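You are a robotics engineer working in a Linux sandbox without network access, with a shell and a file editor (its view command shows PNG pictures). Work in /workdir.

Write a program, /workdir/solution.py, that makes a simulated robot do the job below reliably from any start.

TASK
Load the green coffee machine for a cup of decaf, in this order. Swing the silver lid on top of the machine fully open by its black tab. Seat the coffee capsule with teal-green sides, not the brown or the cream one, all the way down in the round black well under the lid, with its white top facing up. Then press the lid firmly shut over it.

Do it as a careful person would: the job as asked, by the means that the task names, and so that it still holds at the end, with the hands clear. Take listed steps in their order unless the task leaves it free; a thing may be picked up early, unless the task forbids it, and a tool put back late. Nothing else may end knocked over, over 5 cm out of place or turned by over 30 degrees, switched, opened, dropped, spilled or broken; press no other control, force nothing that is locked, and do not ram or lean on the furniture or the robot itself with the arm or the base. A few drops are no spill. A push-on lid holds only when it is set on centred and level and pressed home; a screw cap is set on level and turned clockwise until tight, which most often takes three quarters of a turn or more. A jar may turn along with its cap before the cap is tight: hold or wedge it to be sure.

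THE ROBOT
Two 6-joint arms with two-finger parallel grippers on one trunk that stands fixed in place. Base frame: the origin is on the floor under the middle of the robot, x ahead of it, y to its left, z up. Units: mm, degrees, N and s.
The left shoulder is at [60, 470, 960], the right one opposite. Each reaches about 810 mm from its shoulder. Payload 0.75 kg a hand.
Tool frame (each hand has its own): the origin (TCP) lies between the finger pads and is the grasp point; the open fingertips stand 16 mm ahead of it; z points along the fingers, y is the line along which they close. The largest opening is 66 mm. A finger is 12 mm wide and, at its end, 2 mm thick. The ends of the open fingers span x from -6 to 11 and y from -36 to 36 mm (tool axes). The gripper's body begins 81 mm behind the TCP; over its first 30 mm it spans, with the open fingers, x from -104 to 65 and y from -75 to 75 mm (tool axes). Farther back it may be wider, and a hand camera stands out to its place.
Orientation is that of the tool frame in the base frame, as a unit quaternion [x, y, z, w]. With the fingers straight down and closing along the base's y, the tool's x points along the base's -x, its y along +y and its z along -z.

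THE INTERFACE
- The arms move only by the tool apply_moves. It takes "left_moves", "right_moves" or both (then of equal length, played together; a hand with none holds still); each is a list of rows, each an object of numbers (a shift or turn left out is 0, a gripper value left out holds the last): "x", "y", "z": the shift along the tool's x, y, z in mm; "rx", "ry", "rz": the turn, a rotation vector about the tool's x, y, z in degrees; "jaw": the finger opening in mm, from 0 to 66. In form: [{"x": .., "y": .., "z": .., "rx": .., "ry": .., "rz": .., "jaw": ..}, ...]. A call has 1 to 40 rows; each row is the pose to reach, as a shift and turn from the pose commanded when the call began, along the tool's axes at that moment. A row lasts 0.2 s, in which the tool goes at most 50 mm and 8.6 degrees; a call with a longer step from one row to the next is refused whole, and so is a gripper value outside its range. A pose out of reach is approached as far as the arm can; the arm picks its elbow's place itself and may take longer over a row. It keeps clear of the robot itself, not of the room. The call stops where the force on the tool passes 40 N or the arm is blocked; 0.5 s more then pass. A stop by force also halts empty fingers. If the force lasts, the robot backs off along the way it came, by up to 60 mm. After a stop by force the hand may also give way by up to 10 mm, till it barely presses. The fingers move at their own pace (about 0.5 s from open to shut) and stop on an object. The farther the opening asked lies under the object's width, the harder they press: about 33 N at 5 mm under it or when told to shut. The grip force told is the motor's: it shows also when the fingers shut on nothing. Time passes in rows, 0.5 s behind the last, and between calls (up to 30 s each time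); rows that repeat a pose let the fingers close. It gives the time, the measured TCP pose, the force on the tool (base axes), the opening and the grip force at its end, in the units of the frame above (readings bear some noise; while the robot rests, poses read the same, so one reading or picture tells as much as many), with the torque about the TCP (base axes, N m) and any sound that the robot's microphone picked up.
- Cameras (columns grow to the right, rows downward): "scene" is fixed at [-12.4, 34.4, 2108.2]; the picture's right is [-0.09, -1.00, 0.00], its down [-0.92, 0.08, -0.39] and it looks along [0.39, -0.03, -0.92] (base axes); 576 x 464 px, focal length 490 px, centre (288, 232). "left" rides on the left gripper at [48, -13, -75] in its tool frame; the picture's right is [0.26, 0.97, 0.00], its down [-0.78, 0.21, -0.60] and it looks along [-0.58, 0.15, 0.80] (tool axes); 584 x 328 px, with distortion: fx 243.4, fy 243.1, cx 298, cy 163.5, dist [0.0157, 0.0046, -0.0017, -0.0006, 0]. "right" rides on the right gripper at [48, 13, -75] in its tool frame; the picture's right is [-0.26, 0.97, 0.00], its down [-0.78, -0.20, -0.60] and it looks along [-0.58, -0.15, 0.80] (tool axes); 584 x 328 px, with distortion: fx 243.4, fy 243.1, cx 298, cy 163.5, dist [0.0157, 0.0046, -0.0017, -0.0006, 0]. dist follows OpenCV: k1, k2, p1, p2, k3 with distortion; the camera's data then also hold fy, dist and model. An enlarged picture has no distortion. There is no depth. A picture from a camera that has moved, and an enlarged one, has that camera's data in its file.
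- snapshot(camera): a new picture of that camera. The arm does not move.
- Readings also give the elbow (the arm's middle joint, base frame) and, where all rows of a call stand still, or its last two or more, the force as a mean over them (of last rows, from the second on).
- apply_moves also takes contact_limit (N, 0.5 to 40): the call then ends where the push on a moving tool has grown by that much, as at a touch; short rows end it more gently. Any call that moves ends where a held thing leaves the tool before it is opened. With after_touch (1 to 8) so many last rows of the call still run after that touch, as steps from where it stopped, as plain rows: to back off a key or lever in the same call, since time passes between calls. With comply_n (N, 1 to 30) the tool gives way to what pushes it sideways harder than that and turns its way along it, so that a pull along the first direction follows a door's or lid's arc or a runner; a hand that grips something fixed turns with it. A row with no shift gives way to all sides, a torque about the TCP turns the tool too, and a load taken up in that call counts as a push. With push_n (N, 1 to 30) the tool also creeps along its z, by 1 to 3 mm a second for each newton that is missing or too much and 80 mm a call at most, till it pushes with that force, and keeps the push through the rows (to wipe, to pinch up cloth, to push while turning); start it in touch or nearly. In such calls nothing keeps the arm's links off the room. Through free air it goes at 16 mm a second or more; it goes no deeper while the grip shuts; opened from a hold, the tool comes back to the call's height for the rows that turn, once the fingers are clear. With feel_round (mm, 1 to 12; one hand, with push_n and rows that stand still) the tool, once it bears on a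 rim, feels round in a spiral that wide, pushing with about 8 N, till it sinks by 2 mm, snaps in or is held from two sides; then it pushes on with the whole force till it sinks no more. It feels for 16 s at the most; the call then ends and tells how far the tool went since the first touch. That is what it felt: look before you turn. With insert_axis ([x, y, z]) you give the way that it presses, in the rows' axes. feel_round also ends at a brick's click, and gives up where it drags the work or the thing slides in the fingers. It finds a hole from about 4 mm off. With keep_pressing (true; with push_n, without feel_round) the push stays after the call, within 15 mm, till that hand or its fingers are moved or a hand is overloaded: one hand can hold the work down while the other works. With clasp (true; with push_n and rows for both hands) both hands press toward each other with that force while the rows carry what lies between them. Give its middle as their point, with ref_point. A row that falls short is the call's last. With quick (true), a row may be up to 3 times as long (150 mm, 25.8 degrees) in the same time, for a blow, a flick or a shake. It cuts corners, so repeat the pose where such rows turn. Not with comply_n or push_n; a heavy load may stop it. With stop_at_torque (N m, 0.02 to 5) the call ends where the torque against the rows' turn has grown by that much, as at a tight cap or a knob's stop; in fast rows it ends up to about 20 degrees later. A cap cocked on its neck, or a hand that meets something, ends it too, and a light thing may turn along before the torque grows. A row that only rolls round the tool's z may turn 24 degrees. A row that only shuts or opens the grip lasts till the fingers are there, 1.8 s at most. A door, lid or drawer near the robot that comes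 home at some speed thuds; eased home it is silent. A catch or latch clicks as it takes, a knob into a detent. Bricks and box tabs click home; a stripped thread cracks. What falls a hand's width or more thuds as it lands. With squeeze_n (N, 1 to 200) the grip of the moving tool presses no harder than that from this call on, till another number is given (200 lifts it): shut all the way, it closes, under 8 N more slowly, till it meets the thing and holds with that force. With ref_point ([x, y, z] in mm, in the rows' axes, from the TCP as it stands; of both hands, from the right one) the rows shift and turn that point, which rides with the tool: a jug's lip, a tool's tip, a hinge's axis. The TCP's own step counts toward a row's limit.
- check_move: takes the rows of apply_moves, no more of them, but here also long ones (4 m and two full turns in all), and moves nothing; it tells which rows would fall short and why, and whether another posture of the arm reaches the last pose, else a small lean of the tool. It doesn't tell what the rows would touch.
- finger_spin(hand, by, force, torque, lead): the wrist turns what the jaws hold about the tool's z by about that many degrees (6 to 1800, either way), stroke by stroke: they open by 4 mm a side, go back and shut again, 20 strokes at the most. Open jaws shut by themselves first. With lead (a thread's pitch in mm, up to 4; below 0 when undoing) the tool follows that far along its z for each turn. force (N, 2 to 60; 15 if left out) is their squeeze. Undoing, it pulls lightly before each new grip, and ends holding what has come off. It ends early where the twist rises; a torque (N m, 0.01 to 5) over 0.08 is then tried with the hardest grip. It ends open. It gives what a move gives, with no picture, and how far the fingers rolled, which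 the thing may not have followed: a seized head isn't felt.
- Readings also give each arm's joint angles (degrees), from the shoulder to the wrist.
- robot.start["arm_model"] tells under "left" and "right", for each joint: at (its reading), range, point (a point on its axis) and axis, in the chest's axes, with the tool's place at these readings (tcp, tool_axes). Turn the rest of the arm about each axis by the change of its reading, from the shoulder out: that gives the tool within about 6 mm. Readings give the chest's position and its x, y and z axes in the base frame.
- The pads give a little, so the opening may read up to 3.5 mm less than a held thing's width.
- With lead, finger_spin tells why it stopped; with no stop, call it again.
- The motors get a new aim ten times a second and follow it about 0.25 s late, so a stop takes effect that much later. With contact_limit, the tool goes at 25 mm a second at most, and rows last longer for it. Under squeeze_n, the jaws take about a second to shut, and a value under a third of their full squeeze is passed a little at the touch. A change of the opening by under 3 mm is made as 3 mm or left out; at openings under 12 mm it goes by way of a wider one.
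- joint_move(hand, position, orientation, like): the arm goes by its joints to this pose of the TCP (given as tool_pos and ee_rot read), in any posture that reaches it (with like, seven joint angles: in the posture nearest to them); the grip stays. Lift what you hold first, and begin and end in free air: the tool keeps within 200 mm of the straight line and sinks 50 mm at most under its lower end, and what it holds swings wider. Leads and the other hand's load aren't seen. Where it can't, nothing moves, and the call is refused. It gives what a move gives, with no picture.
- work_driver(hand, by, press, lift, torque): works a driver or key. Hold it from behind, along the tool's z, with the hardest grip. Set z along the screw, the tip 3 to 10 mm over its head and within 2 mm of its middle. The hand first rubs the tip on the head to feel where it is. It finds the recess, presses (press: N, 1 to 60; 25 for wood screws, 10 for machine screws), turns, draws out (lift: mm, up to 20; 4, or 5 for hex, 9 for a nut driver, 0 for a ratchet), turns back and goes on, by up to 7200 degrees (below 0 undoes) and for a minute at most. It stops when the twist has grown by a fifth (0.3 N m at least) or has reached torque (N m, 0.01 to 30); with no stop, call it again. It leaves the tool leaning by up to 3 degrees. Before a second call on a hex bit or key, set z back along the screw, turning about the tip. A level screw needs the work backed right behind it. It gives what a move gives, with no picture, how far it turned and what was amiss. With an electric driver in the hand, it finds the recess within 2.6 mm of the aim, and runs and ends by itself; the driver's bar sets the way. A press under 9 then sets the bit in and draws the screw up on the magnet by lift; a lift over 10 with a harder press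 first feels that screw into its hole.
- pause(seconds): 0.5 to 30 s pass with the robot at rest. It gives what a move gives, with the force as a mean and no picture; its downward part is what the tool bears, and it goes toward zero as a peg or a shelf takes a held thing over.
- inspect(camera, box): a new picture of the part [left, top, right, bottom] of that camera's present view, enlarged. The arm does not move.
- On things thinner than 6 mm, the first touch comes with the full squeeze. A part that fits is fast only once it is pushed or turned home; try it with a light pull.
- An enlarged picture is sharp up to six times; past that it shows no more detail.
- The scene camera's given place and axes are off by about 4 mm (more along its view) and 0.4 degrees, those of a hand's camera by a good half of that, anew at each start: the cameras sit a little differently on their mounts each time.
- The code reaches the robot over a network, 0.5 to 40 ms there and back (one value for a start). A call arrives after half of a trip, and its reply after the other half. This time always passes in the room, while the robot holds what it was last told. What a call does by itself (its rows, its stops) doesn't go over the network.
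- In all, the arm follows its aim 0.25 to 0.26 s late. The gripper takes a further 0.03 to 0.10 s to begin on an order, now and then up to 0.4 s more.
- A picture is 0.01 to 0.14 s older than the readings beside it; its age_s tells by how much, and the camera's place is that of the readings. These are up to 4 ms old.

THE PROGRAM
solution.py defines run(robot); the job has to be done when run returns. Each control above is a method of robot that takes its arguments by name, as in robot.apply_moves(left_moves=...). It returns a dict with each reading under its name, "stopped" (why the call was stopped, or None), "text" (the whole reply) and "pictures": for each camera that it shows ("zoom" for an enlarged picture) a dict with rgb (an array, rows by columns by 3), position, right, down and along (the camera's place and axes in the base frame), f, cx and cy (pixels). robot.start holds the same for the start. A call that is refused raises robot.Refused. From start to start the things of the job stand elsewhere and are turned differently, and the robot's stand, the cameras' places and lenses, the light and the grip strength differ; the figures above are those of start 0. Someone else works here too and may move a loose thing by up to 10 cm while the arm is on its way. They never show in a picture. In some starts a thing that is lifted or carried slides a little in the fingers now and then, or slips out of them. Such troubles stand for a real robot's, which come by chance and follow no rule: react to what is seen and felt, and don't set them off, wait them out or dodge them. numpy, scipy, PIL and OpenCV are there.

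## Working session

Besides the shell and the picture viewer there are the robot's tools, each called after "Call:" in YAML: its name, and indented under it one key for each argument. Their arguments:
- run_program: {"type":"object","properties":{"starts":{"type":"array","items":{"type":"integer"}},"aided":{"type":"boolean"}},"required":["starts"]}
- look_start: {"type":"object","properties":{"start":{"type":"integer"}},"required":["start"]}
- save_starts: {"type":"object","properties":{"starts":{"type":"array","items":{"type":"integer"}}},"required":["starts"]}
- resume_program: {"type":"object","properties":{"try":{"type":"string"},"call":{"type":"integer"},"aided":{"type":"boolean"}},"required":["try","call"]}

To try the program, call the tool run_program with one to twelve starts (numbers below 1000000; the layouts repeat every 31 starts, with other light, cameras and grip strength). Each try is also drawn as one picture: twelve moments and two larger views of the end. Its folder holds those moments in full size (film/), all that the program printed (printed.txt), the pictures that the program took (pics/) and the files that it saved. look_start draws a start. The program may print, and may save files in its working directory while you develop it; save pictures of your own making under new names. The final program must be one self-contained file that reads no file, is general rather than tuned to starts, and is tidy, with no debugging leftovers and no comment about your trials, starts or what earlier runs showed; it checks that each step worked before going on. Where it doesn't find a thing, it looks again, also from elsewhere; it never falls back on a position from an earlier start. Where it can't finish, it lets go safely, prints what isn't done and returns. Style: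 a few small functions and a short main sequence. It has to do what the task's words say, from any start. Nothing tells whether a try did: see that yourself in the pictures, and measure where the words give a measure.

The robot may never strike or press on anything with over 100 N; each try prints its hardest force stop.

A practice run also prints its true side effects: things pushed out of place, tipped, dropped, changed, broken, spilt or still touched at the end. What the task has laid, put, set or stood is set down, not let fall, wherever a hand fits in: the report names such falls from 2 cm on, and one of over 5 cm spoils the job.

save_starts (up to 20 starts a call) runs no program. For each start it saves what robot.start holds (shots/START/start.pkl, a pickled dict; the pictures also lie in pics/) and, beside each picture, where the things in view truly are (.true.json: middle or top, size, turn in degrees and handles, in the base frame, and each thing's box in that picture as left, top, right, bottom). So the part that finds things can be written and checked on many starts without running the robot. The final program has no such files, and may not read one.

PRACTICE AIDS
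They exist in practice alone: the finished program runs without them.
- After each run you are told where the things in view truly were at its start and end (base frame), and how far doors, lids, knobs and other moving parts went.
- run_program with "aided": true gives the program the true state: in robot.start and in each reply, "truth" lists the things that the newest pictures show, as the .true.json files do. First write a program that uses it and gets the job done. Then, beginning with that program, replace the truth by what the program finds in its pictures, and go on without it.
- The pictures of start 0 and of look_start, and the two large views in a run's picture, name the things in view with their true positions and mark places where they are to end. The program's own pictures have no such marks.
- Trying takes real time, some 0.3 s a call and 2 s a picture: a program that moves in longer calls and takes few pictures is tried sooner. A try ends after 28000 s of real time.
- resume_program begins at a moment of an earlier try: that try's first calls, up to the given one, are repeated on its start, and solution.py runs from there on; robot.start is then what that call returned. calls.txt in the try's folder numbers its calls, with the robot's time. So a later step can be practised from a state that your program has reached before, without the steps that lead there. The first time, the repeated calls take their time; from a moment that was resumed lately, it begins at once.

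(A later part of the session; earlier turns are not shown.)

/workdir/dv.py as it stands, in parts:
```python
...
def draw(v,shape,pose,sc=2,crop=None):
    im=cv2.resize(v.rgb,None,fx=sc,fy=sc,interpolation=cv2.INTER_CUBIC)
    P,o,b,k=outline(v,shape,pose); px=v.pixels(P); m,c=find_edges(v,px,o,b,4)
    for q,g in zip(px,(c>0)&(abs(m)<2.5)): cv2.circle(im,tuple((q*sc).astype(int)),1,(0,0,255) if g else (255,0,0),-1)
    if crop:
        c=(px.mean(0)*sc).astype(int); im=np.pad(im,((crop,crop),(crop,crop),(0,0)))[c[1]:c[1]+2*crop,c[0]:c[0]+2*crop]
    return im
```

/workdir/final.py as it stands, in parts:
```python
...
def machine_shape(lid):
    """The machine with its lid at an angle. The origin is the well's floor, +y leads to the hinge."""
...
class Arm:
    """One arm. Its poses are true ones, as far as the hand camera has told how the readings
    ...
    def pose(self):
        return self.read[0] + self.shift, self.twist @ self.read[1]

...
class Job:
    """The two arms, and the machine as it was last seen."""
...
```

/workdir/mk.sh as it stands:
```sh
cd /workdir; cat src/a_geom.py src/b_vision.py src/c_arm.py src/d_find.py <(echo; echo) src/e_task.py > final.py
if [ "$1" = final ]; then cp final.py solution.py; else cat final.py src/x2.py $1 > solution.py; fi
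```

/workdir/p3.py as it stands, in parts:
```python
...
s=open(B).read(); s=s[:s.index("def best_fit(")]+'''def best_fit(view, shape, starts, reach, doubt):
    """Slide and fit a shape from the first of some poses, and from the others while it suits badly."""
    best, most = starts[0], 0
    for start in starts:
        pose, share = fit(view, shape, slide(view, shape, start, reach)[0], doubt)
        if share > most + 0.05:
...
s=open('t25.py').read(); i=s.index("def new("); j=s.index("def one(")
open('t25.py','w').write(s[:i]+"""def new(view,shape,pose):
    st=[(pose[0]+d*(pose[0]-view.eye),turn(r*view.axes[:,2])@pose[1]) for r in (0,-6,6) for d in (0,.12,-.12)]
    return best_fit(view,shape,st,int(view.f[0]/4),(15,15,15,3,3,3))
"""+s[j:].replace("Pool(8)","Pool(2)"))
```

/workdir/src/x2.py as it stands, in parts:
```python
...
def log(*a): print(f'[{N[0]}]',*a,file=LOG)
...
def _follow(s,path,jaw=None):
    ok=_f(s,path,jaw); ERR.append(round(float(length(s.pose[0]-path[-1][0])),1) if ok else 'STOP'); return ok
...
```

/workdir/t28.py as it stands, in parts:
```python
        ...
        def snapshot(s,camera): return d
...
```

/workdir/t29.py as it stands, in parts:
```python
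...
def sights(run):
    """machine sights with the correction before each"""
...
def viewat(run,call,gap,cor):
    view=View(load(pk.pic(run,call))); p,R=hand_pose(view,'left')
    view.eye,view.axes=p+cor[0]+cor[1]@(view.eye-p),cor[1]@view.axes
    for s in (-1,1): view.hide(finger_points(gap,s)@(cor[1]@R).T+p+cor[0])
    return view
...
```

View /workdir/v/a.png

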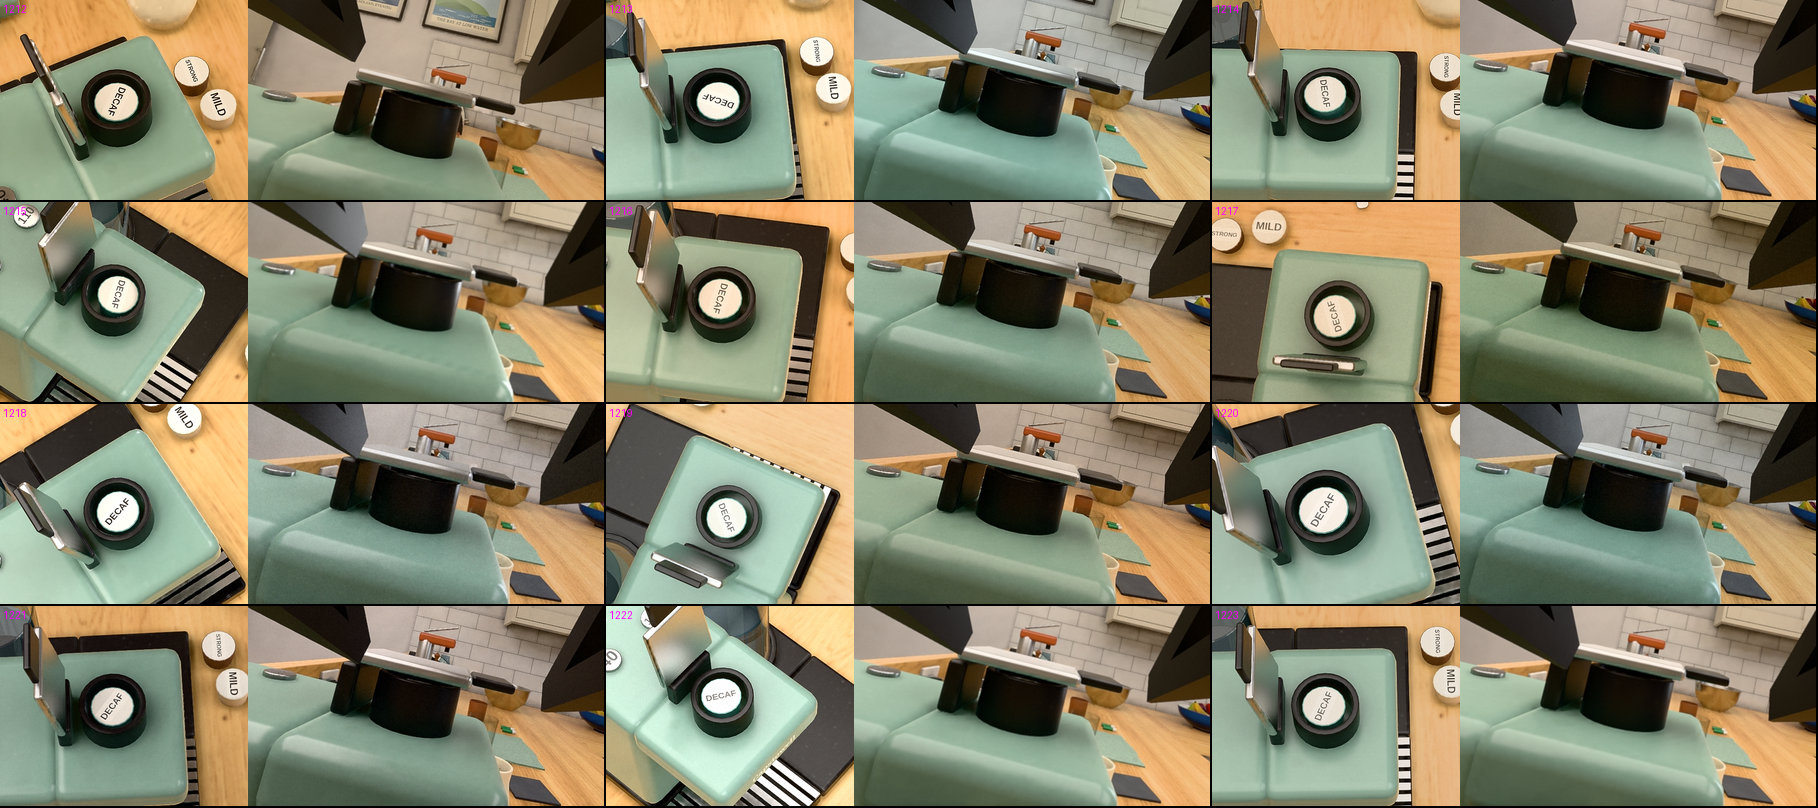

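```bash
cd /workdir && cat t29.py; cat ver.py; cat dv.py; cat rt.py; sed -n 110,150p runs/026_start1212/calls.txt | cut -c1-220
```

```text
from dv import *
import re,pk
def sights(run):
    """machine sights with the correction before each"""
    L=open(run+'/log.txt').read().splitlines(); m=None; out=[]; cor=(np.zeros(3),np.eye(3)); face=None
    for l in L:
        s=re.match(r'\[(\d+)\] survey \S+ \[(.*?)\] yaw (\S+) lid (\S+)',l)
        if s: m=(np.array(s[2].split(),float),turn(float(s[3])*Z)); lid=float(s[4]); cor=(np.zeros(3),np.eye(3)); k=0; cap=False
        if 'find_capsule' in l: cap=True
        s=re.match(r'\[(\d+)\] sight left \S+ shift \[(.*?)\] twist \[(.*?)\]',l)
        if s and not cap:
            new=(np.array(s[2].split(),float),turn(np.array(s[3].split(),float)))
            out.append((int(s[1]),k,lid,m,cor,new)); cor=new; k+=1
    return out
def viewat(run,call,gap,cor):
    view=View(load(pk.pic(run,call))); p,R=hand_pose(view,'left')
    view.eye,view.axes=p+cor[0]+cor[1]@(view.eye-p),cor[1]@view.axes
    for s in (-1,1): view.hide(finger_points(gap,s)@(cor[1]@R).T+p+cor[0])
    return view
if __name__=='__main__':
    run='runs/024_start506'; ims=[]
    for call,k,lid,m,cor,new in sights(run):
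        if k not in(1,2): continue
        view=viewat(run,call,36,cor); shape=machine_shape(lid); print(call,k,lid)
        for d in (0,-.12,.12):
            for r in (0,-6,6):
                s,sc=slide(view,shape,(m[0]+d*(m[0]-view.eye),turn(r*view.axes[:,2])@m[1]),int(view.f[0]/4)); f,sh=fit(view,shape,s,(15,15,15,3,3,3))
                if k==1: print('  ',d,r,round(sc,1),round(sh,2),f[0]-m[0],rotvec(f[1]))
                if d==0 and r==0: ims.append(draw(view,shape,f,1))
    Image.fromarray(np.vstack([np.hstack(ims[:2]),np.hstack(ims[2:4])])).save('v/a.png')
import sys,glob,json,numpy as np
from PIL import Image,ImageDraw
tiles=[]
for run in sorted(r for a in sys.argv[1:] for r in glob.glob(f'runs/{a}_start*')):
    Zs=sorted(glob.glob(run+'/pics/*_zoom.png')); sc=[f for f in Zs if json.load(open(f[:-3]+'json'))['position'][2]>1500]
    a=Image.open(sc[-1]).convert('RGB').resize((248,200),Image.LANCZOS); b=Image.open(Zs[-1]).convert('RGB').rotate(180).resize((356,200),Image.LANCZOS)
    t=Image.new('RGB',(606,202)); t.paste(a,(0,0)); t.paste(b,(248,0)); ImageDraw.Draw(t).text((3,3),run.split('start')[1],fill=(255,0,255)); tiles.append(np.array(t))
while len(tiles)%3: tiles.append(tiles[0]*0)
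Image.fromarray(np.vstack([np.hstack(tiles[i:i+3]) for i in range(0,len(tiles),3)])).save('v/a.png')
import json,glob,pickle,sys
from PIL import Image
for f in ('a_geom','b_vision','c_arm','d_find','e_task'): exec(open(f'/workdir/src/{f}.py').read())
np.set_printoptions(precision=1,suppress=True,linewidth=200)
def load(f):
    p=json.load(open(f.replace('.png','.json'))); p={k:(np.array(v) if isinstance(v,list) else v) for k,v in p.items()}
    p['rgb']=np.array(Image.open(f).convert('RGB')); return p
def hand_pose(v,side):
    s=1 if side=='left' else -1
    M=np.array([[.258*s,.966,0],[-.78,.207*s,-.595],[-.575,.153*s,.803]]); U,_,V=np.linalg.svd(v.axes@M); R=U@V
    return v.eye-R@[48,-13*s,-75],R
def hview(f,side,gap):
    v=View(load(f)); p,R=hand_pose(v,side)
    for s in (-1,1): v.hide(finger_points(gap,s)@R.T+p)
    return v,p,R
def draw(v,shape,pose,sc=2,crop=None):
    im=cv2.resize(v.rgb,None,fx=sc,fy=sc,interpolation=cv2.INTER_CUBIC)
    P,o,b,k=outline(v,shape,pose); px=v.pixels(P); m,c=find_edges(v,px,o,b,4)
    for q,g in zip(px,(c>0)&(abs(m)<2.5)): cv2.circle(im,tuple((q*sc).astype(int)),1,(0,0,255) if g else (255,0,0),-1)
    if crop:
        c=(px.mean(0)*sc).astype(int); im=np.pad(im,((crop,crop),(crop,crop),(0,0)))[c[1]:c[1]+2*crop,c[0]:c[0]+2*crop]
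    return im
import sys,glob,json,numpy as np
from PIL import Image,ImageDraw
rows=[]
for s in sys.argv[1:]:
    run=glob.glob(f'runs/{s}')[0]; S=sorted(glob.glob(run+'/pics/*_scene.png')); keep=[]
    for f in S:
        n=int(f.split('/')[-1][:3])
        if n>25 and (not keep or n-keep[-1][0]>12): keep.append((n,f))
    r=Image.new('RGB',(360*5,290))
    for k,(n,f) in enumerate(keep[:5]):
        r.paste(Image.open(f).convert('RGB').resize((360,290),Image.LANCZOS),(360*k,0)); ImageDraw.Draw(r).text((360*k+3,3),f'{s} {n}',fill=(255,0,255))
    rows.append(np.array(r))
Image.fromarray(np.vstack(rows)).save('v/b.png')
110 122.0 s snapshot
111 122.5 s inspect
112 123.5 s inspect
113 124.8 s snapshot
114 124.8 s snapshot
115 125.4 s inspect
116 126.5 s inspect
117 131.0 s apply_moves
118 131.9 s apply_moves
119 131.9 s inspect
120 134.6 s apply_moves
121 134.6 s inspect
122 135.7 s apply_moves
123 135.7 s inspect
124 136.7 s apply_moves
125 138.4 s apply_moves
126 139.3 s apply_moves
127 140.8 s apply_moves
128 141.8 s apply_moves
129 142.9 s apply_moves
130 145.0 s apply_moves
131 148.1 s apply_moves
132 148.1 s snapshot
133 148.2 s snapshot
134 148.7 s inspect
135 149.8 s inspect
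136 154.3 s apply_moves
137 155.0 s apply_moves
138 155.0 s inspect
139 157.7 s apply_moves
140 157.8 s inspect
141 158.9 s apply_moves
142 158.9 s inspect
143 160.2 s apply_moves
144 161.4 s apply_moves
145 163.1 s apply_moves
146 164.6 s apply_moves
147 166.6 s apply_moves
148 168.1 s apply_moves
149 169.6 s apply_moves
150 171.1 s apply_moves
```

```bash
cd /workdir && cp -r src src_v21 && bash mk.sh && wc -l solution.py
```

```text
1043 solution.py
```

Call:
run_program:
  starts: [1212,1219]
  aided: true

```text
start 1212: the program ran to its end; ended at 178 s after 151 calls; force stops 0; side effects: none; picture: runs/027_start1212/film.png
truly, at the start (base frame, mm): coffee machine lid middle [440.0, 51.0, 1173.0], turned to -0.0 degrees (shut 0.0, open 100.0); decaf coffee capsule middle [340.0, -372.0, 948.0], turned 64.0 degrees; coffee machine capsule well top [440.0, 55.0, 1136.0], turned 0.0 degrees; coffee machine plug middle [340.0, 323.0, 1026.0], turned 0.0 degrees; coffee machine cord middle [356.0, 277.0, 951.0]; coffee machine small cup key middle [410.0, 170.0, 1138.0], slid to -0.0 (shut 0.0, open 2.0); coffee machine large cup key middle [470.0, 170.0, 1138.0], slid to -0.0 (shut 0.0, open 2.0); coffee machine middle [497.0, 105.0, 1052.0], turned 0.0 degrees; stirring spoon middle [480.0, -160.0, 940.0], turned -165.0 degrees; coffee machine tank middle [568.0, 170.0, 1034.0], turned 0.0 degrees; milk frother plug middle [680.0, 323.0, 1026.0], turned 0.0 degrees
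truly, at the end (base frame, mm): coffee machine lid middle [453.0, 48.0, 1173.0], turned to -0.0 degrees (shut 0.0, open 100.0); decaf coffee capsule middle [457.0, 54.0, 1148.0], turned 157.0 degrees; coffee machine capsule well top [453.0, 51.0, 1136.0], turned 4.0 degrees; coffee machine plug middle [340.0, 323.0, 1026.0], turned 0.0 degrees; coffee machine small cup key middle [415.0, 164.0, 1138.0], slid to -0.0 (shut 0.0, open 2.0); coffee machine large cup key middle [475.0, 168.0, 1138.0], slid to -0.0 (shut 0.0, open 2.0); coffee machine cord middle [357.0, 272.0, 951.0]; coffee machine middle [507.0, 105.0, 1052.0], turned 4.0 degrees; coffee machine tank middle [573.0, 174.0, 1034.0], turned 4.0 degrees
truly, parts that move: coffee machine lid turns from 0 (shut) to 100 (open) degrees: -0 at the start, -0 to 100 on the way, -0 at the end; coffee machine small cup key slides from 0 (shut) to 2 (open) mm: -0 at the start, -0 to -0 on the way, -0 at the end; coffee machine large cup key slides from 0 (shut) to 2 (open) mm: -0 at the start, -0 to -0 on the way, -0 at the end
The machine is loaded and shut.

start 1219: the program ran to its end; ended at 172 s after 149 calls; force stops 0; side effects: none; picture: runs/027_start1219/film.png
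truly, at the start (base frame, mm): coffee machine lid middle [440.0, 51.0, 1173.0], turned to -0.0 degrees (shut 0.0, open 100.0); decaf coffee capsule middle [441.0, -330.0, 948.0], turned 43.0 degrees; coffee machine capsule well top [440.0, 55.0, 1136.0], turned 0.0 degrees; coffee machine plug middle [340.0, 323.0, 1026.0], turned 0.0 degrees; coffee machine cord middle [356.0, 277.0, 951.0]; coffee machine small cup key middle [410.0, 170.0, 1138.0], slid to -0.0 (shut 0.0, open 2.0); coffee machine large cup key middle [470.0, 170.0, 1138.0], slid to -0.0 (shut 0.0, open 2.0); coffee machine middle [497.0, 105.0, 1052.0], turned 0.0 degrees; stirring spoon middle [480.0, -160.0, 940.0], turned -165.0 degrees; coffee machine tank middle [568.0, 170.0, 1034.0], turned 0.0 degrees; milk frother plug middle [680.0, 323.0, 1026.0], turned 0.0 degrees
truly, at the end (base frame, mm): coffee machine lid middle [440.0, 51.0, 1173.0], turned to -0.0 degrees (shut 0.0, open 100.0); decaf coffee capsule middle [439.0, 55.0, 1148.0], turned 122.0 degrees; coffee machine capsule well top [440.0, 55.0, 1136.0], turned 0.0 degrees; coffee machine plug middle [340.0, 323.0, 1026.0], turned 0.0 degrees; coffee machine small cup key middle [410.0, 170.0, 1138.0], slid to -0.0 (shut 0.0, open 2.0); coffee machine large cup key middle [470.0, 170.0, 1138.0], slid to -0.0 (shut 0.0, open 2.0); coffee machine cord middle [356.0, 277.0, 951.0]; coffee machine middle [497.0, 105.0, 1052.0], turned 0.0 degrees; coffee machine tank middle [568.0, 170.0, 1034.0], turned 0.0 degrees
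truly, parts that move: coffee machine lid turns from 0 (shut) to 100 (open) degrees: -0 at the start, -0 to 100 on the way, -0 at the end; coffee machine small cup key slides from 0 (shut) to 2 (open) mm: -0 at the start, -0 to -0 on the way, -0 at the end; coffee machine large cup key slides from 0 (shut) to 2 (open) mm: -0 at the start, -0 to -0 on the way, -0 at the end; milk frother start key slides from 0 (shut) to 2 (open) mm: -0 at the start, -0 to -0 on the way, -0 at the end
The machine is loaded and shut.
```

```bash
cd /workdir && cut -c1-210 runs/027_start1212/log.txt; echo; cut -c1-210 runs/027_start1219/log.txt
```

```text
[5] lid_angle 0.0 | cap [340, -372, 948] t0 lid -0.0 W [440, 55, 1136]
[6] lid_angle 0.0 | cap [340, -372, 948] t0 lid -0.0 W [440, 55, 1136]
[6] survey 0.88 [ 439.6   57.5 1136.5] yaw 0.2 lid 0.0 | cap [340, -372, 948] t0 lid -0.0 W [440, 55, 1136]
[9] sight left 0.87 shift [-5.9 -7.8  5.3] twist [ 2.9 -4.1  0.4] | cap [340, -372, 948] t0 lid -0.0 W [440, 55, 1136]
[11] sight left 0.99 shift [-16.   -2.2   3.3] twist [ 3.1 -4.1 -1.9] | cap [340, -372, 948] t0 lid -0.0 W [440, 55, 1136]
[13] sight left 0.89 shift [-11.4  -4.8   4. ] twist [ 3.  -3.4 -0.9] | cap [340, -372, 948] t0 lid -0.0 W [440, 55, 1136]
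[33] lid_angle 100.0 | cap [340, -372, 948] t0 lid 100.0 W [453, 51, 1136]
[34] lid_angle 100.0 | cap [340, -372, 948] t0 lid 100.0 W [453, 51, 1136]
[34] survey 0.84 [ 452.2   53.9 1136.5] yaw 4.0 lid 100.0 | cap [340, -372, 948] t0 lid 100.0 W [453, 51, 1136]
[37] lid_angle 100.0 | cap [340, -372, 948] t0 lid 100.0 W [453, 51, 1136]
[38] lid_angle 100.0 | cap [340, -372, 948] t0 lid 100.0 W [453, 51, 1136]
[38] survey 0.84 [ 452.2   53.9 1136.5] yaw 3.9 lid 100.0 | cap [340, -372, 948] t0 lid 100.0 W [453, 51, 1136]
[38] is_seated False 0.58 | cap [340, -372, 948] t0 lid 100.0 W [453, 51, 1136]
[41] find_capsule 0.52 [ 344.1 -373.6  936.6] axis [-0.0, 0.0, 1.0] | cap [340, -372, 948] t0 lid 100.0 W [453, 51, 1136]
[42] plan_move right take z [0.52, 0.18, -0.84] x [-0.79, -0.27, -0.54] put z [0.36, 0.41, -0.84] x [-0.55, -0.63, -0.54] at [ 359.5 -127.9  936.5] axis [0.0, 0.0, 1.0]
[44] sight right 1.0 shift [ 2.6 -1.5  0.2] twist [-1.6  2.3 -0. ] | cap [340, -372, 948] t0 lid 100.0 W [453, 51, 1136]
[46] sight right 1.0 shift [ 1.9 -1.4 -1.6] twist [-1.9  1.7 -0. ] | cap [340, -372, 948] t0 lid 100.0 W [453, 51, 1136]
[48] sight right 1.0 shift [ 2.  -2.5 -2.5] twist [-1.9  1.6 -0. ] | cap [340, -372, 948] t0 lid 100.0 W [453, 51, 1136]
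[50] sight right 1.0 shift [ 2.6 -3.  -3.3] twist [-1.9  1.6 -0. ] | cap [340, -372, 948] t0 lid 100.0 W [453, 51, 1136]
[53] sight right 1.0 shift [ 2.1 -3.2 -3.5] twist [-1.9  1.5 -0. ] | cap [340, -372, 948] t0 lid 100.0 W [453, 51, 1136]
[55] pick right gap 33.0 in hand [ 5.5 -1.  12.7] axis [-0.55, 0.0, -0.84] est [ 342.4 -376.6  981.2]
[60] check_hold 1.0 gap 33.0 in hand [ 6.5 -0.5  9.6] axis [-0.51, 0.01, -0.86] est [ 359.8 -126.   983.4] | cap [360, -126, 982] t2 lid 100.0 W [453, 51, 1136]
[62] release right gap 33.0 in hand [ 6.5 -0.5  9.6] axis [-0.51, 0.01, -0.86] est [ 358.1 -127.   949.7] | cap [358, -127, 949] t1 lid 100.0 W [453, 51, 1136]
[70] lid_angle 100.0 | cap [358, -127, 948] t0 lid 100.0 W [453, 51, 1136]
[71] lid_angle 100.0 | cap [358, -127, 948] t0 lid 100.0 W [453, 51, 1136]
[71] survey 0.84 [ 452.2   53.9 1136.5] yaw 3.9 lid 100.0 | cap [358, -127, 948] t0 lid 100.0 W [453, 51, 1136]
[71] is_seated False 0.58 | cap [358, -127, 948] t0 lid 100.0 W [453, 51, 1136]
[74] find_capsule 0.44 [ 360.5 -126.   936.6] axis [-0.01, 0.0, 1.0] | cap [358, -127, 948] t0 lid 100.0 W [453, 51, 1136]
[78] sight left 1.0 shift [-11.9  -5.2   7.9] twist [ 2.7 -3.   0. ] | cap [358, -127, 948] t0 lid 100.0 W [453, 51, 1136]
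[80] sight left 1.0 shift [-13.1  -5.9   2.1] twist [ 3.1 -3.6  0. ] | cap [358, -127, 948] t0 lid 100.0 W [453, 51, 1136]
[82] sight left 1.0 shift [-11.7  -5.3   1.3] twist [ 3.1 -3.6  0. ] | cap [358, -127, 948] t0 lid 100.0 W [453, 51, 1136]
[85]      go left [ 355.9 -121.8  964.5] [2.3, 3.7, 2.0] [1.32, 0.4]
[86] sight left 1.0 shift [-10.3  -5.7  -0.5] twist [ 3.1 -3.6  0. ] | cap [358, -127, 948] t0 lid 100.0 W [453, 51, 1136]
[88] pick left gap 32.5 in hand [ 9.1 -1.  12.6] axis [-0.81, -0.0, -0.59] est [ 358.9 -124.4  978.1]
[90] check_hold 0.95 gap 32.5 in hand [9.5 5.5 7.6] axis [-0.74, -0.04, -0.67] est [ 328.1    4.8 1164.5] | cap [332, 4, 1163] t1 lid 100.0 W [453, 51, 1136]
[93] sight left 0.88 shift [-1.4 -7.9 10.7] twist [ 2.5 -3.1  0.9] | cap [373, 45, 1200] t20 lid 100.0 W [453, 51, 1136]
[95] sight left 0.88 shift [ -9.6 -11.6  10.4] twist [ 2.9 -4.   0.4] | cap [396, 45, 1190] t20 lid 100.0 W [453, 51, 1136]
[97] check_hold 0.98 gap 32.5 in hand [9.2 5.  7.3] axis [-0.73, -0.05, -0.69] est [ 441.7   52.8 1196.8] | cap [448, 53, 1193] t19 lid 100.0 W [453, 51, 1136]
[100] foot_shows False | cap [452, 51, 1165] t19 lid 100.0 W [453, 51, 1136]
[101]      go left [ 442.7   47.2 1175.9] [4.0] [1.09, 0.37]
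[102] release left gap 32.5 in hand [9.2 5.  7.3] axis [-0.73, -0.05, -0.69] est [ 446.7   52.4 1169. ] | cap [453, 52, 1165] t19 lid 100.0 W [453, 51, 1136]
[104] insert ok
[111] lid_angle 100.0 | cap [457, 54, 1148] t0 lid 100.0 W [453, 51, 1136]
[112] lid_angle 100.0 | cap [457, 54, 1148] t0 lid 100.0 W [453, 51, 1136]
[112] survey 0.85 [ 452.1   53.9 1136.5] yaw 3.9 lid 100.0 | cap [457, 54, 1148] t0 lid 100.0 W [453, 51, 1136]
[112] is_seated True 1.0 | cap [457, 54, 1148] t0 lid 100.0 W [453, 51, 1136]
[115] lid_angle 100.0 | cap [457, 54, 1148] t0 lid 100.0 W [453, 51, 1136]
[116] lid_angle 100.0 | cap [457, 54, 1148] t0 lid 100.0 W [453, 51, 1136]
[116] survey 0.85 [ 452.1   53.9 1136.5] yaw 3.9 lid 100.0 | cap [457, 54, 1148] t0 lid 100.0 W [453, 51, 1136]
[119] sight left 0.84 shift [ -7.3 -13.3   7.2] twist [ 3.1 -4.1  2.2] | cap [457, 54, 1148] t0 lid 100.0 W [453, 51, 1136]
[121] sight left 1.0 shift [-12.8 -20.5   8.9] twist [ 2.9 -4.1  3.8] | cap [457, 54, 1148] t0 lid 100.0 W [453, 51, 1136]
[124] sight left 0.89 shift [ -6.8 -15.1   8.8] twist [ 3.4 -4.3  0.8] | cap [457, 54, 1148] t0 lid 100.0 W [453, 51, 1136]
[127]      go left [ 399.3  112.9 1261.1] [2.9, 2.8, 1.9] [0.98, 0.44]
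[135]    ! apply_moves stopped None heard click
[136]    ! apply_moves stopped stopped in row 2 (left hand): the held thing left the tool; the commanded pose is now the measured one heard None
[141] sight left 0.92 shift [-4.8 -9.7  6.7] twist [ 3.6 -3.9  0.3] | cap [457, 54, 1148] t0 lid -0.0 W [453, 51, 1136]
[148] sight left 0.9 shift [-4.2 -8.3  7.6] twist [ 2.8 -3.8 -0. ] | cap [457, 54, 1148] t0 lid -0.0 W [453, 51, 1136]
[148] lid_angle 0.0 | cap [457, 54, 1148] t0 lid -0.0 W [453, 51, 1136]

[5] lid_angle 4.0 | cap [441, -330, 948] t0 lid -0.0 W [440, 55, 1136]
[6] lid_angle 3.0 | cap [441, -330, 948] t0 lid -0.0 W [440, 55, 1136]
[6] survey 0.91 [ 437.8   58.7 1136.3] yaw 0.1 lid 3.0 | cap [441, -330, 948] t0 lid -0.0 W [440, 55, 1136]
[9] sight left 0.68 shift [-10.9  -8.3   4.2] twist [ 0.3 -3.1  1.2] | cap [441, -330, 948] t0 lid -0.0 W [440, 55, 1136]
[11] sight left 0.79 shift [-17.7  -1.4  12.6] twist [ 3.4 -0.1 -4.3] | cap [441, -330, 948] t0 lid -0.0 W [440, 55, 1136]
[13] sight left 0.69 shift [-13.9  -3.5  12.6] twist [ 0.4  1.1 -1.9] | cap [441, -330, 948] t0 lid -0.0 W [440, 55, 1136]
[34] lid_angle 100.0 | cap [441, -330, 948] t0 lid 100.0 W [440, 55, 1136]
[35] lid_angle 100.0 | cap [441, -330, 948] t0 lid 100.0 W [440, 55, 1136]
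[35] survey 0.88 [ 437.7   58.5 1136.3] yaw 0.1 lid 100.0 | cap [441, -330, 948] t0 lid 100.0 W [440, 55, 1136]
[38] lid_angle 100.0 | cap [441, -330, 948] t0 lid 100.0 W [440, 55, 1136]
[39] lid_angle 100.0 | cap [441, -330, 948] t0 lid 100.0 W [440, 55, 1136]
[39] survey 0.88 [ 437.7   58.5 1136.3] yaw 0.1 lid 100.0 | cap [441, -330, 948] t0 lid 100.0 W [440, 55, 1136]
[39] is_seated False 0.53 | cap [441, -330, 948] t0 lid 100.0 W [440, 55, 1136]
[42] find_capsule 0.38 [ 441.3 -331.   936.3] axis [0.0, -0.0, 1.0] | cap [441, -330, 948] t0 lid 100.0 W [440, 55, 1136]
[43] plan_move right take z [0.51, 0.19, -0.84] x [-0.79, -0.29, -0.54] put z [0.33, 0.43, -0.84] x [-0.51, -0.66, -0.54] at [ 332.9 -116.7  936.4] axis [0.0, 0.0, 1.0]
[45] sight right 1.0 shift [ 3.1 -3.3  3.9] twist [-1.7  3.   0. ] | cap [441, -330, 948] t0 lid 100.0 W [440, 55, 1136]
[47] sight right 1.0 shift [ 1.6 -1.2  0.9] twist [-1.5  2.4  0. ] | cap [441, -330, 948] t0 lid 100.0 W [440, 55, 1136]
[50] sight right 1.0 shift [ 0.7 -1.   0.4] twist [-1.5  2.3  0. ] | cap [441, -330, 948] t0 lid 100.0 W [440, 55, 1136]
[52] sight right 1.0 shift [ 0.3 -0.2 -0.7] twist [-1.5  2.3  0. ] | cap [441, -330, 948] t0 lid 100.0 W [440, 55, 1136]
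[54] pick right gap 33.0 in hand [ 6.8 -0.9 12.5] axis [-0.55, 0.0, -0.83] est [ 438.1 -331.6  981.7]
[59] check_hold 1.0 gap 33.0 in hand [ 6.9  0.2 10.7] axis [-0.52, 0.01, -0.86] est [ 329.9 -116.9  978.2] | cap [332, -118, 977] t2 lid 100.0 W [440, 55, 1136]
[62] release right gap 33.0 in hand [ 6.9  0.2 10.7] axis [-0.52, 0.01, -0.86] est [ 335.2 -115.   949.2] | cap [337, -116, 949] t0 lid 100.0 W [440, 55, 1136]
[70] lid_angle 100.0 | cap [337, -116, 948] t0 lid 100.0 W [440, 55, 1136]
[71] lid_angle 100.0 | cap [337, -116, 948] t0 lid 100.0 W [440, 55, 1136]
[71] survey 0.89 [ 437.8   58.5 1136.3] yaw 0.1 lid 100.0 | cap [337, -116, 948] t0 lid 100.0 W [440, 55, 1136]
[71] is_seated False 0.54 | cap [337, -116, 948] t0 lid 100.0 W [440, 55, 1136]
[75] find_capsule 0.34 [ 335.4 -114.3  936.4] axis [0.0, -0.01, 1.0] | cap [337, -116, 948] t0 lid 100.0 W [440, 55, 1136]
[79] sight left 1.0 shift [-13.8  -6.8   7. ] twist [ 1.4 -0.9 -0. ] | cap [337, -116, 948] t0 lid 100.0 W [440, 55, 1136]
[81] sight left 1.0 shift [-11.2  -6.3   4.3] twist [ 1.8 -0.7 -0. ] | cap [337, -116, 948] t0 lid 100.0 W [440, 55, 1136]
[83] sight left 0.94 shift [-10.2  -5.4   2.5] twist [ 1.8 -0.8 -0. ] | cap [337, -116, 948] t0 lid 100.0 W [440, 55, 1136]
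[85] sight left 1.0 shift [-8.9 -4.9  1.6] twist [ 1.7 -0.9 -0. ] | cap [337, -116, 948] t0 lid 100.0 W [440, 55, 1136]
[87] pick left gap 35.5 in hand [ 9.3 -0.5 12.5] axis [-0.81, -0.01, -0.58] est [ 334.2 -111.3  972.9]
[89] check_hold 1.0 gap 34.6 in hand [ 9.6 -3.5 10.8] axis [-0.79, 0.02, -0.62] est [ 304.7    8.3 1161.8] | cap [311, 11, 1160] t2 lid 100.0 W [440, 55, 1136]
[92] sight left 0.88 shift [-5.8 -2.6  4.9] twist [ 2.1 -1.2 -1.7] | cap [366, 63, 1193] t9 lid 100.0 W [440, 55, 1136]
[94] sight left 0.96 shift [-5.4 -1.1  4. ] twist [ 2.3 -1.2 -2.8] | cap [388, 56, 1192] t11 lid 100.0 W [440, 55, 1136]
[96] check_hold 1.0 gap 33.9 in hand [ 9.9 -4.   9.7] axis [-0.78, 0.02, -0.63] est [ 427.8   55.3 1194.4] | cap [430, 52, 1194] t11 lid 100.0 W [440, 55, 1136]
[99] foot_shows False | cap [437, 54, 1164] t11 lid 100.0 W [440, 55, 1136]
[101] release left gap 33.9 in hand [ 9.9 -4.   9.7] axis [-0.78, 0.02, -0.63] est [ 435.1   58.6 1165.2] | cap [437, 54, 1164] t11 lid 100.0 W [440, 55, 1136]
[103] insert ok
[110] lid_angle 100.0 | cap [439, 55, 1148] t0 lid 100.0 W [440, 55, 1136]
[111] lid_angle 100.0 | cap [439, 55, 1148] t0 lid 100.0 W [440, 55, 1136]
[111] survey 0.88 [ 437.5   58.8 1136.3] yaw 0.0 lid 100.0 | cap [439, 55, 1148] t0 lid 100.0 W [440, 55, 1136]
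[111] is_seated True 1.0 | cap [439, 55, 1148] t0 lid 100.0 W [440, 55, 1136]
[114] lid_angle 100.0 | cap [439, 55, 1148] t0 lid 100.0 W [440, 55, 1136]
[115] lid_angle 100.0 | cap [439, 55, 1148] t0 lid 100.0 W [440, 55, 1136]
[115] survey 0.88 [ 437.5   58.7 1136.3] yaw 0.0 lid 100.0 | cap [439, 55, 1148] t0 lid 100.0 W [440, 55, 1136]
[118] sight left 0.85 shift [-7.2 -7.9  3.8] twist [ 2.  -2.   0.1] | cap [439, 55, 1148] t0 lid 100.0 W [440, 55, 1136]
[120] sight left 0.93 shift [-9.9 -6.5  2.1] twist [ 2.1 -2.4 -0.2] | cap [439, 55, 1148] t0 lid 100.0 W [440, 55, 1136]
[122] sight left 0.87 shift [-12.3  -4.8   2.4] twist [ 2.7 -2.3 -0.2] | cap [439, 55, 1148] t0 lid 100.0 W [440, 55, 1136]
[132]    ! apply_moves stopped None heard click
[137] sight left 0.9 shift [-4.8 -3.5  3.8] twist [ 1.8 -1.9 -1.4] | cap [439, 55, 1148] t0 lid -0.0 W [440, 55, 1136]
[140]      go left [ 423.6   17.2 1220.8] [4.0, 7.2, 1.0] [1.05, 0.6]
[146] sight left 0.94 shift [-4.5 -3.   4.2] twist [ 1.5 -1.8 -1.7] | cap [439, 55, 1148] t0 lid -0.0 W [440, 55, 1136]
[146] lid_angle 0.0 | cap [439, 55, 1148] t0 lid -0.0 W [440, 55, 1136]
```

```bash
cd /workdir && cat src/x3.py src/x4.py src/x5.py | cut -c1-220; ls runs/027_start1212 runs/027_start1212/film; ls runs/027_start1212/pics | head -30; sed -n 1,35p runs/027_start1212/calls.txt
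```

```text
_send=Arm.send
def _s(s,aims,jaw=None,**o):
    r=_send(s,aims,jaw,**o); return r
_note=Arm.note
def _n(s,rep):
    _note(s,rep); s.force=np.array(rep[s.side+'_contact_force'])
Arm.note=_n
def _follow2(s,path,jaw=None):
    ok=_follow(s,path,jaw)
    if N[0]<26: log('      f',path[-1][0],'err',s.pose[0]-path[-1][0],'lead',s.aim[0]-s.read[0],'F',s.force)
    return ok
Arm.follow=_follow2
def insert(job):
    arm = job.left
    arm.go(*job.porch)
    arm.shift, arm.twist = job.correction
    check_hold(arm)
    arm.via(*over_well(job, -110, 45))
    for x in (-75, -50):
        arm.go(*over_well(job, x, 40), within=4)
        job.sight_machine(25)
    arm.go(*over_well(job, -5, 44), within=4)
    for off in ((0,0),(0,-12),(-14,0),(12,0),(0,0),(16,0)):
        check_hold(arm)
        above, R = over_well(job, 0, WELL_HEIGHT + 6)
        above=above+[*off,0]
        low = np.array([*above[:2], holding(job.at(0, 0, WELL_HEIGHT + 6), R)[0][2]])
        arm.go(above, R, within=2); f0=arm.force
        arm.go(low, R, within=9, step=4, tries=1)
        job.robot.snapshot(camera='scene'); log('OFF',off,'way',round(above[2]-low[2],1),'err',arm.pose[0]-low,'dF',arm.force-f0,tru())
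        arm.go(above + 5 * Z, R, step=8)
    raise SystemExit
_run2=run
def run(robot):
    try: _run2(robot)
    except SystemExit: pass
# test fixture: lay the capsule on its side / on its top in a practice run, then let the normal program recover
import zlib
_lc=load_capsule; DONE=[]
def load_capsule(job):
    if not DONE:
        DONE.append(1); k=int(abs(job.robot.start['right_tool_pos'][0])*10+job.robot.start['pictures']['scene']['position'][0]*10)
        job.survey(); cap=job.search(functools.partial(find_capsule, job), "capsule"); arm=job.right
        rng=np.random.default_rng(abs(k)); mode=MODES[int(round(job.machine[0][0]/50)+round(job.machine[0][1]/50))%len(MODES)]
        take=grasps(job,arm,cap,45)[45]; fetch(job,arm,cap,take)
        if mode=='drop':
            spot=job.at(-80,-260,-200+rng.uniform(60,140)); R=tool(rng.uniform(10,50),rng.uniform(-20,80))
            arm.go(spot,R); arm.held=None; arm.grip(OPEN); arm.trail.append((spot,R))
        job.rest(); log('FIXTURE',mode,tru())
    _lc(job)
MODES=['drop']
# test fixture: make the scene camera's search come up empty once for each thing; stop the first swing half way
_search=Job.search; CNT={}
def search(job,find,name):
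    CNT[name]=CNT.get(name,0)+1; k=[0]
    def f(wide,enl):
        k[0]+=1
        if k[0]==1 and (CNT[name]==1 or 'capsule' in name): return None
        r=find(wide,enl); log('SEARCH',name,k[0],r and r[0],tru()); return r
    return _search(job,f,name)
Job.search=search
_sw=Job.swing; ONCE=[]
def swing(job,end):
    if not ONCE:
        ONCE.append(1); _sw(job,45); job.lid=100; raise Unfinished('FIXTURE half open')
    _sw(job,end)
Job.swing=swing
runs/027_start1212:
calls.txt
film
film.png
log.txt
pics
printed.txt
solution.py

runs/027_start1212/film:
00_0s.png
01_16s.png
02_34s.png
03_46s.png
04_55s.png
05_68s.png
06_80s.png
07_100s.png
08_122s.png
09_125s.png
10_147s.png
11_178s.png
000_left.json
000_left.png
000_right.json
000_right.png
000_scene.json
000_scene.png
003_scene.json
003_scene.png
004_scene.json
004_scene.png
005_zoom.json
005_zoom.png
006_zoom.json
006_zoom.png
010_zoom.json
010_zoom.png
013_zoom.json
013_zoom.png
015_zoom.json
015_zoom.png
037_scene.json
037_scene.png
038_scene.json
038_scene.png
039_zoom.json
039_zoom.png
040_zoom.json
040_zoom.png
041_scene.json
041_scene.png
1 2.5 s apply_moves
2 4.1 s apply_moves
3 4.1 s snapshot
4 4.1 s snapshot
5 6.0 s inspect
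6 6.9 s inspect
7 11.0 s apply_moves
8 11.9 s apply_moves
9 11.9 s inspect
10 16.1 s apply_moves
11 16.1 s inspect
12 17.3 s apply_moves
13 17.3 s inspect
14 18.5 s apply_moves
15 19.3 s apply_moves
16 21.0 s apply_moves
17 22.5 s apply_moves
18 23.6 s apply_moves
19 25.1 s apply_moves
20 26.7 s apply_moves
21 28.2 s apply_moves
22 29.7 s apply_moves
23 31.2 s apply_moves
24 32.7 s apply_moves
25 33.6 s apply_moves
26 35.4 s apply_moves
27 36.3 s apply_moves
28 37.8 s apply_moves
29 39.9 s apply_moves
30 43.0 s apply_moves
31 43.1 s snapshot
32 43.1 s snapshot
33 43.6 s inspect
34 44.7 s inspect
35 45.9 s snapshot
```

```bash
cd /workdir && cat > t30.py <<'E'
from t29 import *
ims=[]
for run in ('runs/027_start1212','runs/027_start1219'):
  row=[]
  for call,k,lid,m,cor,new in sights(run)[:3]:
    view=viewat(run,call,66 if k==0 else 36,new); shape=machine_shape(lid)
    row.append(draw(view,shape,m,1))
  ims.append(np.hstack(row))
Image.fromarray(np.vstack(ims)).save('v/a.png')
E
python3 t30.py
```

```text
(no output)
```

View /workdir/v/a.png

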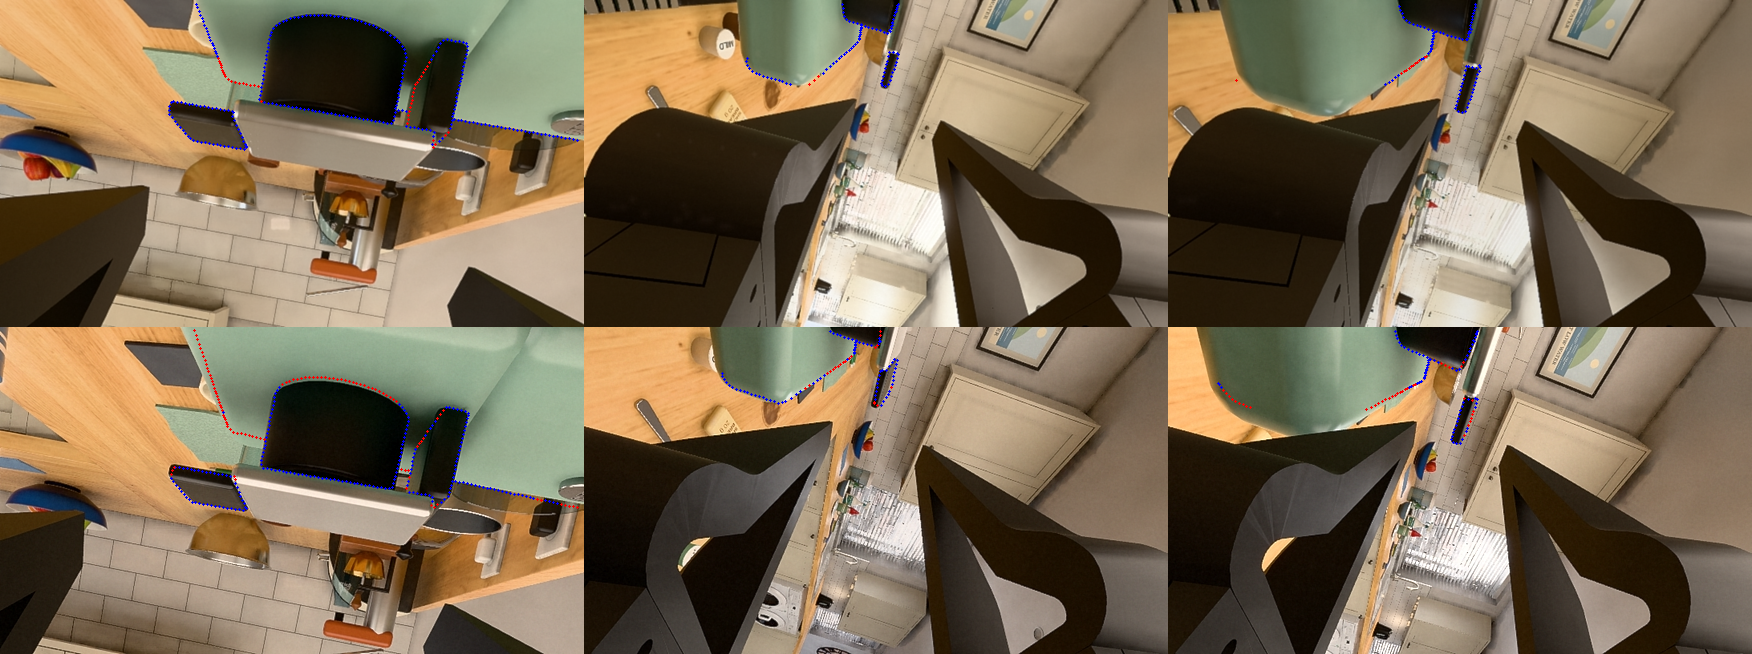

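```bash
cd /workdir && cat > src/x6.py <<'E'
# dev: trace the swing
_note=Arm.note
def _n(s,rep):
    _note(s,rep); s.force=np.array(rep[s.side+'_contact_force'])
Arm.note=_n
ON=[0]
def _follow2(s,path,jaw=None):
    ok=_follow(s,path,jaw)
    if ON[0]:
        s.robot.snapshot(camera='scene'); w=TRUTH.get('coffee machine capsule well'); l=TRUTH.get('coffee machine lid')
        log('      f',path[-1][0],'err',s.pose[0]-path[-1][0],'lead',s.aim[0]-s.read[0],'F',s.force,'gap',s.gap,'W',w and w['top'],w and w.get('turn'),l and l['now'])
    return ok
Arm.follow=_follow2
_sw=Job.swing
def swing(job,end):
    ON[0]=1
    try: _sw(job,end)
    finally: ON[0]=0
    if STOP: raise SystemExit
Job.swing=swing
STOP=True
_run2=run
def run(robot):
    try: _run2(robot)
    except SystemExit: pass
E
bash mk.sh src/x6.py
```

```text
(no output)
```

Call:
run_program:
  starts: [1212]
  aided: true

```text
start 1212: the program ran to its end; ended at 38 s after 45 calls; force stops 0; side effects: none; picture: runs/028_start1212/film.png
truly, at the start (base frame, mm): coffee machine lid middle [440.0, 51.0, 1173.0], turned to -0.0 degrees (shut 0.0, open 100.0); decaf coffee capsule middle [340.0, -372.0, 948.0], turned 64.0 degrees; coffee machine capsule well top [440.0, 55.0, 1136.0], turned 0.0 degrees; coffee machine plug middle [340.0, 323.0, 1026.0], turned 0.0 degrees; coffee machine cord middle [356.0, 277.0, 951.0]; coffee machine small cup key middle [410.0, 170.0, 1138.0], slid to -0.0 (shut 0.0, open 2.0); coffee machine large cup key middle [470.0, 170.0, 1138.0], slid to -0.0 (shut 0.0, open 2.0); coffee machine middle [497.0, 105.0, 1052.0], turned 0.0 degrees; stirring spoon middle [480.0, -160.0, 940.0], turned -165.0 degrees; coffee machine tank middle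 [568.0, 170.0, 1034.0], turned 0.0 degrees; milk frother plug middle [680.0, 323.0, 1026.0], turned 0.0 degrees
truly, at the end (base frame, mm): coffee machine lid middle [449.0, 101.0, 1217.0], turned to 100.0 degrees (shut 0.0, open 100.0); decaf coffee capsule middle [340.0, -372.0, 948.0], turned 64.0 degrees; coffee machine capsule well top [452.0, 52.0, 1136.0], turned 4.0 degrees; coffee machine small cup key middle [415.0, 165.0, 1138.0], slid to -0.0 (shut 0.0, open 2.0); coffee machine large cup key middle [474.0, 169.0, 1138.0], slid to -0.0 (shut 0.0, open 2.0); coffee machine middle [506.0, 106.0, 1052.0], turned 4.0 degrees; coffee machine plug middle [340.0, 323.0, 1026.0], turned 0.0 degrees; coffee machine tank middle [572.0, 175.0, 1034.0], turned 4.0 degrees; coffee machine cord middle [356.0, 273.0, 951.0]; mild coffee capsule middle [555.0, -62.0, 948.0], turned 180.0 degrees; strong coffee capsule middle [600.0, -50.0, 948.0], turned 180.0 degrees
truly, parts that move: coffee machine lid turns from 0 (shut) to 100 (open) degrees: -0 at the start, -0 to 100 on the way, 100 at the end; coffee machine small cup key slides from 0 (shut) to 2 (open) mm: -0 at the start, -0 to -0 on the way, -0 at the end; coffee machine large cup key slides from 0 (shut) to 2 (open) mm: -0 at the start, -0 to -0 on the way, -0 at the end
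```

```bash
cd /workdir && cut -c1-210 runs/028_start1212/log.txt
```

```text
[5] lid_angle 0.0 | cap [340, -372, 948] t0 lid -0.0 W [440, 55, 1136]
[6] lid_angle 0.0 | cap [340, -372, 948] t0 lid -0.0 W [440, 55, 1136]
[6] survey 0.88 [ 439.6   57.5 1136.5] yaw 0.2 lid 0.0 | cap [340, -372, 948] t0 lid -0.0 W [440, 55, 1136]
[9] sight left 0.86 shift [ -6.4 -11.5   3.5] twist [ 3.  -4.1  0.5] | cap [340, -372, 948] t0 lid -0.0 W [440, 55, 1136]
[11]       f [ 326.8    8.1 1188.4] err [-0.4 -1.3 -4.6] lead [3.  0.6 2.4] F [ 0.1 -2.4  5.5] gap 36.0 W [440.0, 55.0, 1136.0] None -0.0
[12] sight left 1.0 shift [-15.3  -3.2   3.4] twist [ 2.9 -4.1 -1.4] | cap [340, -372, 948] t0 lid -0.0 W [440, 55, 1136]
[14]       f [ 371.3    8.3 1182.2] err [-1.   0.1  1.3] lead [4.2 0.6 5.5] F [-6.  18.1 -6.5] gap 36.0 W [440.0, 55.0, 1136.0] None -0.0
[15] sight left 0.89 shift [-12.5  -4.7   3.7] twist [ 2.9 -3.3 -1.2] | cap [340, -372, 948] t0 lid -0.0 W [440, 55, 1136]
[17]       f [ 391.1    8.3 1179.4] err [ 1.9  0.6 -3.3] lead [2.5 0.7 4.7] F [-5.2 10.4 -1.1] gap 22.1 W [440.0, 55.0, 1136.0] None -0.0
[19]       f [ 391.1    8.3 1179.4] err [ 0.8 -1.3 -2.2] lead [-2.7  7.2 24. ] F [  7.6 -22.7   4.5] gap 22.1 W [440.0, 55.0, 1136.0] None -0.0
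[21]       f [ 391.1    8.3 1179.4] err [-0.9  1.5  6. ] lead [-2.3  8.1 22.5] F [ 0.9  3.2 -7.1] gap 22.1 W [440.0, 55.0, 1136.0] None -0.0
[23]       f [ 391.1    8.3 1179.4] err [1.5 0.7 1.6] lead [ 1.1  0.3 -1.3] F [-0.5 -2.3  5.8] gap 22.1 W [440.0, 55.0, 1136.0] None -0.0
[23]      go left [ 391.1    8.3 1179.4] [3.8, 2.6, 6.3, 2.3] [0.94, 0.52]
[25]       f [ 425.8    8.5 1174.5] err [-2.  -1.1  1.5] lead [3.3 1.  4. ] F [-7.7 17.4 -6. ] gap 22.1 W [452.0, 52.0, 1136.0] None -0.0
[27]       f [ 425.8   11.9 1198.2] err [ 0.5 -2.4 -3.5] lead [-0.5 11.  25. ] F [  8.5 -24.7   6.4] gap 22.1 W None None 10.7
[29]       f [ 425.8   21.5 1220.1] err [ 0.3 -0.6 -3.3] lead [-1.3 12.4 22.1] F [  8.3 -22.8   5.8] gap 22.1 W None None 26.4
[31]       f [ 425.7   36.5 1238.8] err [0.2 0.2 1.2] lead [-1.9 13.4 21.9] F [  7.3 -21.4   6.3] gap 22.1 W None None 44.2
[33]       f [ 425.6   55.9 1252.8] err [-1.3  1.2  0.7] lead [-1.5 12.6 20.3] F [  8.  -20.1   6.8] gap 22.1 W None None 58.9
[35]       f [ 425.5   78.3 1261.2] err [-0.3  0.6  2.1] lead [-1.8 12.1 17.5] F [  7.4 -18.2   7.5] gap 22.1 W None None 73.6
[37]       f [ 425.4  102.2 1263.4] err [-0.6  0.2  1.7] lead [-1.8 11.7 15.1] F [  7.3 -16.2   6.4] gap 22.1 W None None 87.1
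[39]       f [ 425.4  125.7 1259.3] err [-1.3 -1.8  1.2] lead [-0.9 13.2 13.1] F [  8.4 -18.3   7.1] gap 22.5 W [452.0, 52.0, 1136.0] None 100.0
[41]       f [ 425.4  115.1 1262. ] err [ 1.5  4.3 -0.6] lead [1.4 0.3 4.1] F [-5.8 13.6 -8. ] gap 22.1 W [452.0, 52.0, 1136.0] None 100.0
[43]       f [ 365.9  123.1 1260.5] err [-1.2  0.6  3.1] lead [-1.6 10.2 10.8] F [  6.2 -14.2   5.1] gap 22.1 W [452.0, 52.0, 1136.0] None 100.0
[45]       f [ 326.3  128.4 1259.5] err [-0.1 -1.3  0.9] lead [-0.6 11.5  8.9] F [  4.6 -12.7   4.6] gap 22.1 W [452.0, 52.0, 1136.0] None 100.0
```

```bash
cd /workdir && sed -n 14,28p runs/028_start1212/calls.txt; cat > solution.py <<'E'
import numpy as np
def run(robot):
    print(robot.start['left_tool_pos'], robot.start['left_ee_rot'], robot.start['left_joint angles'])
    robot.snapshot(camera='left')
    for k in range(6):
        r=robot.apply_moves(left_moves=[{'z':6.0}])
        s=robot.snapshot(camera='left'); s=robot.snapshot(camera='scene')
        print(r['left_tool_pos'], r['left_contact_force'], [t['top'] for t in s['truth'] if 'well' in t['name']])
E
```

```text
14 18.3 s snapshot
15 18.3 s inspect
16 19.6 s apply_moves
17 19.6 s snapshot
18 20.3 s apply_moves
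19 20.3 s snapshot
20 21.1 s apply_moves
21 21.1 s snapshot
22 21.8 s apply_moves
23 21.8 s snapshot
24 23.5 s apply_moves
25 23.5 s snapshot
26 25.1 s apply_moves
27 25.1 s snapshot
28 26.9 s apply_moves
```

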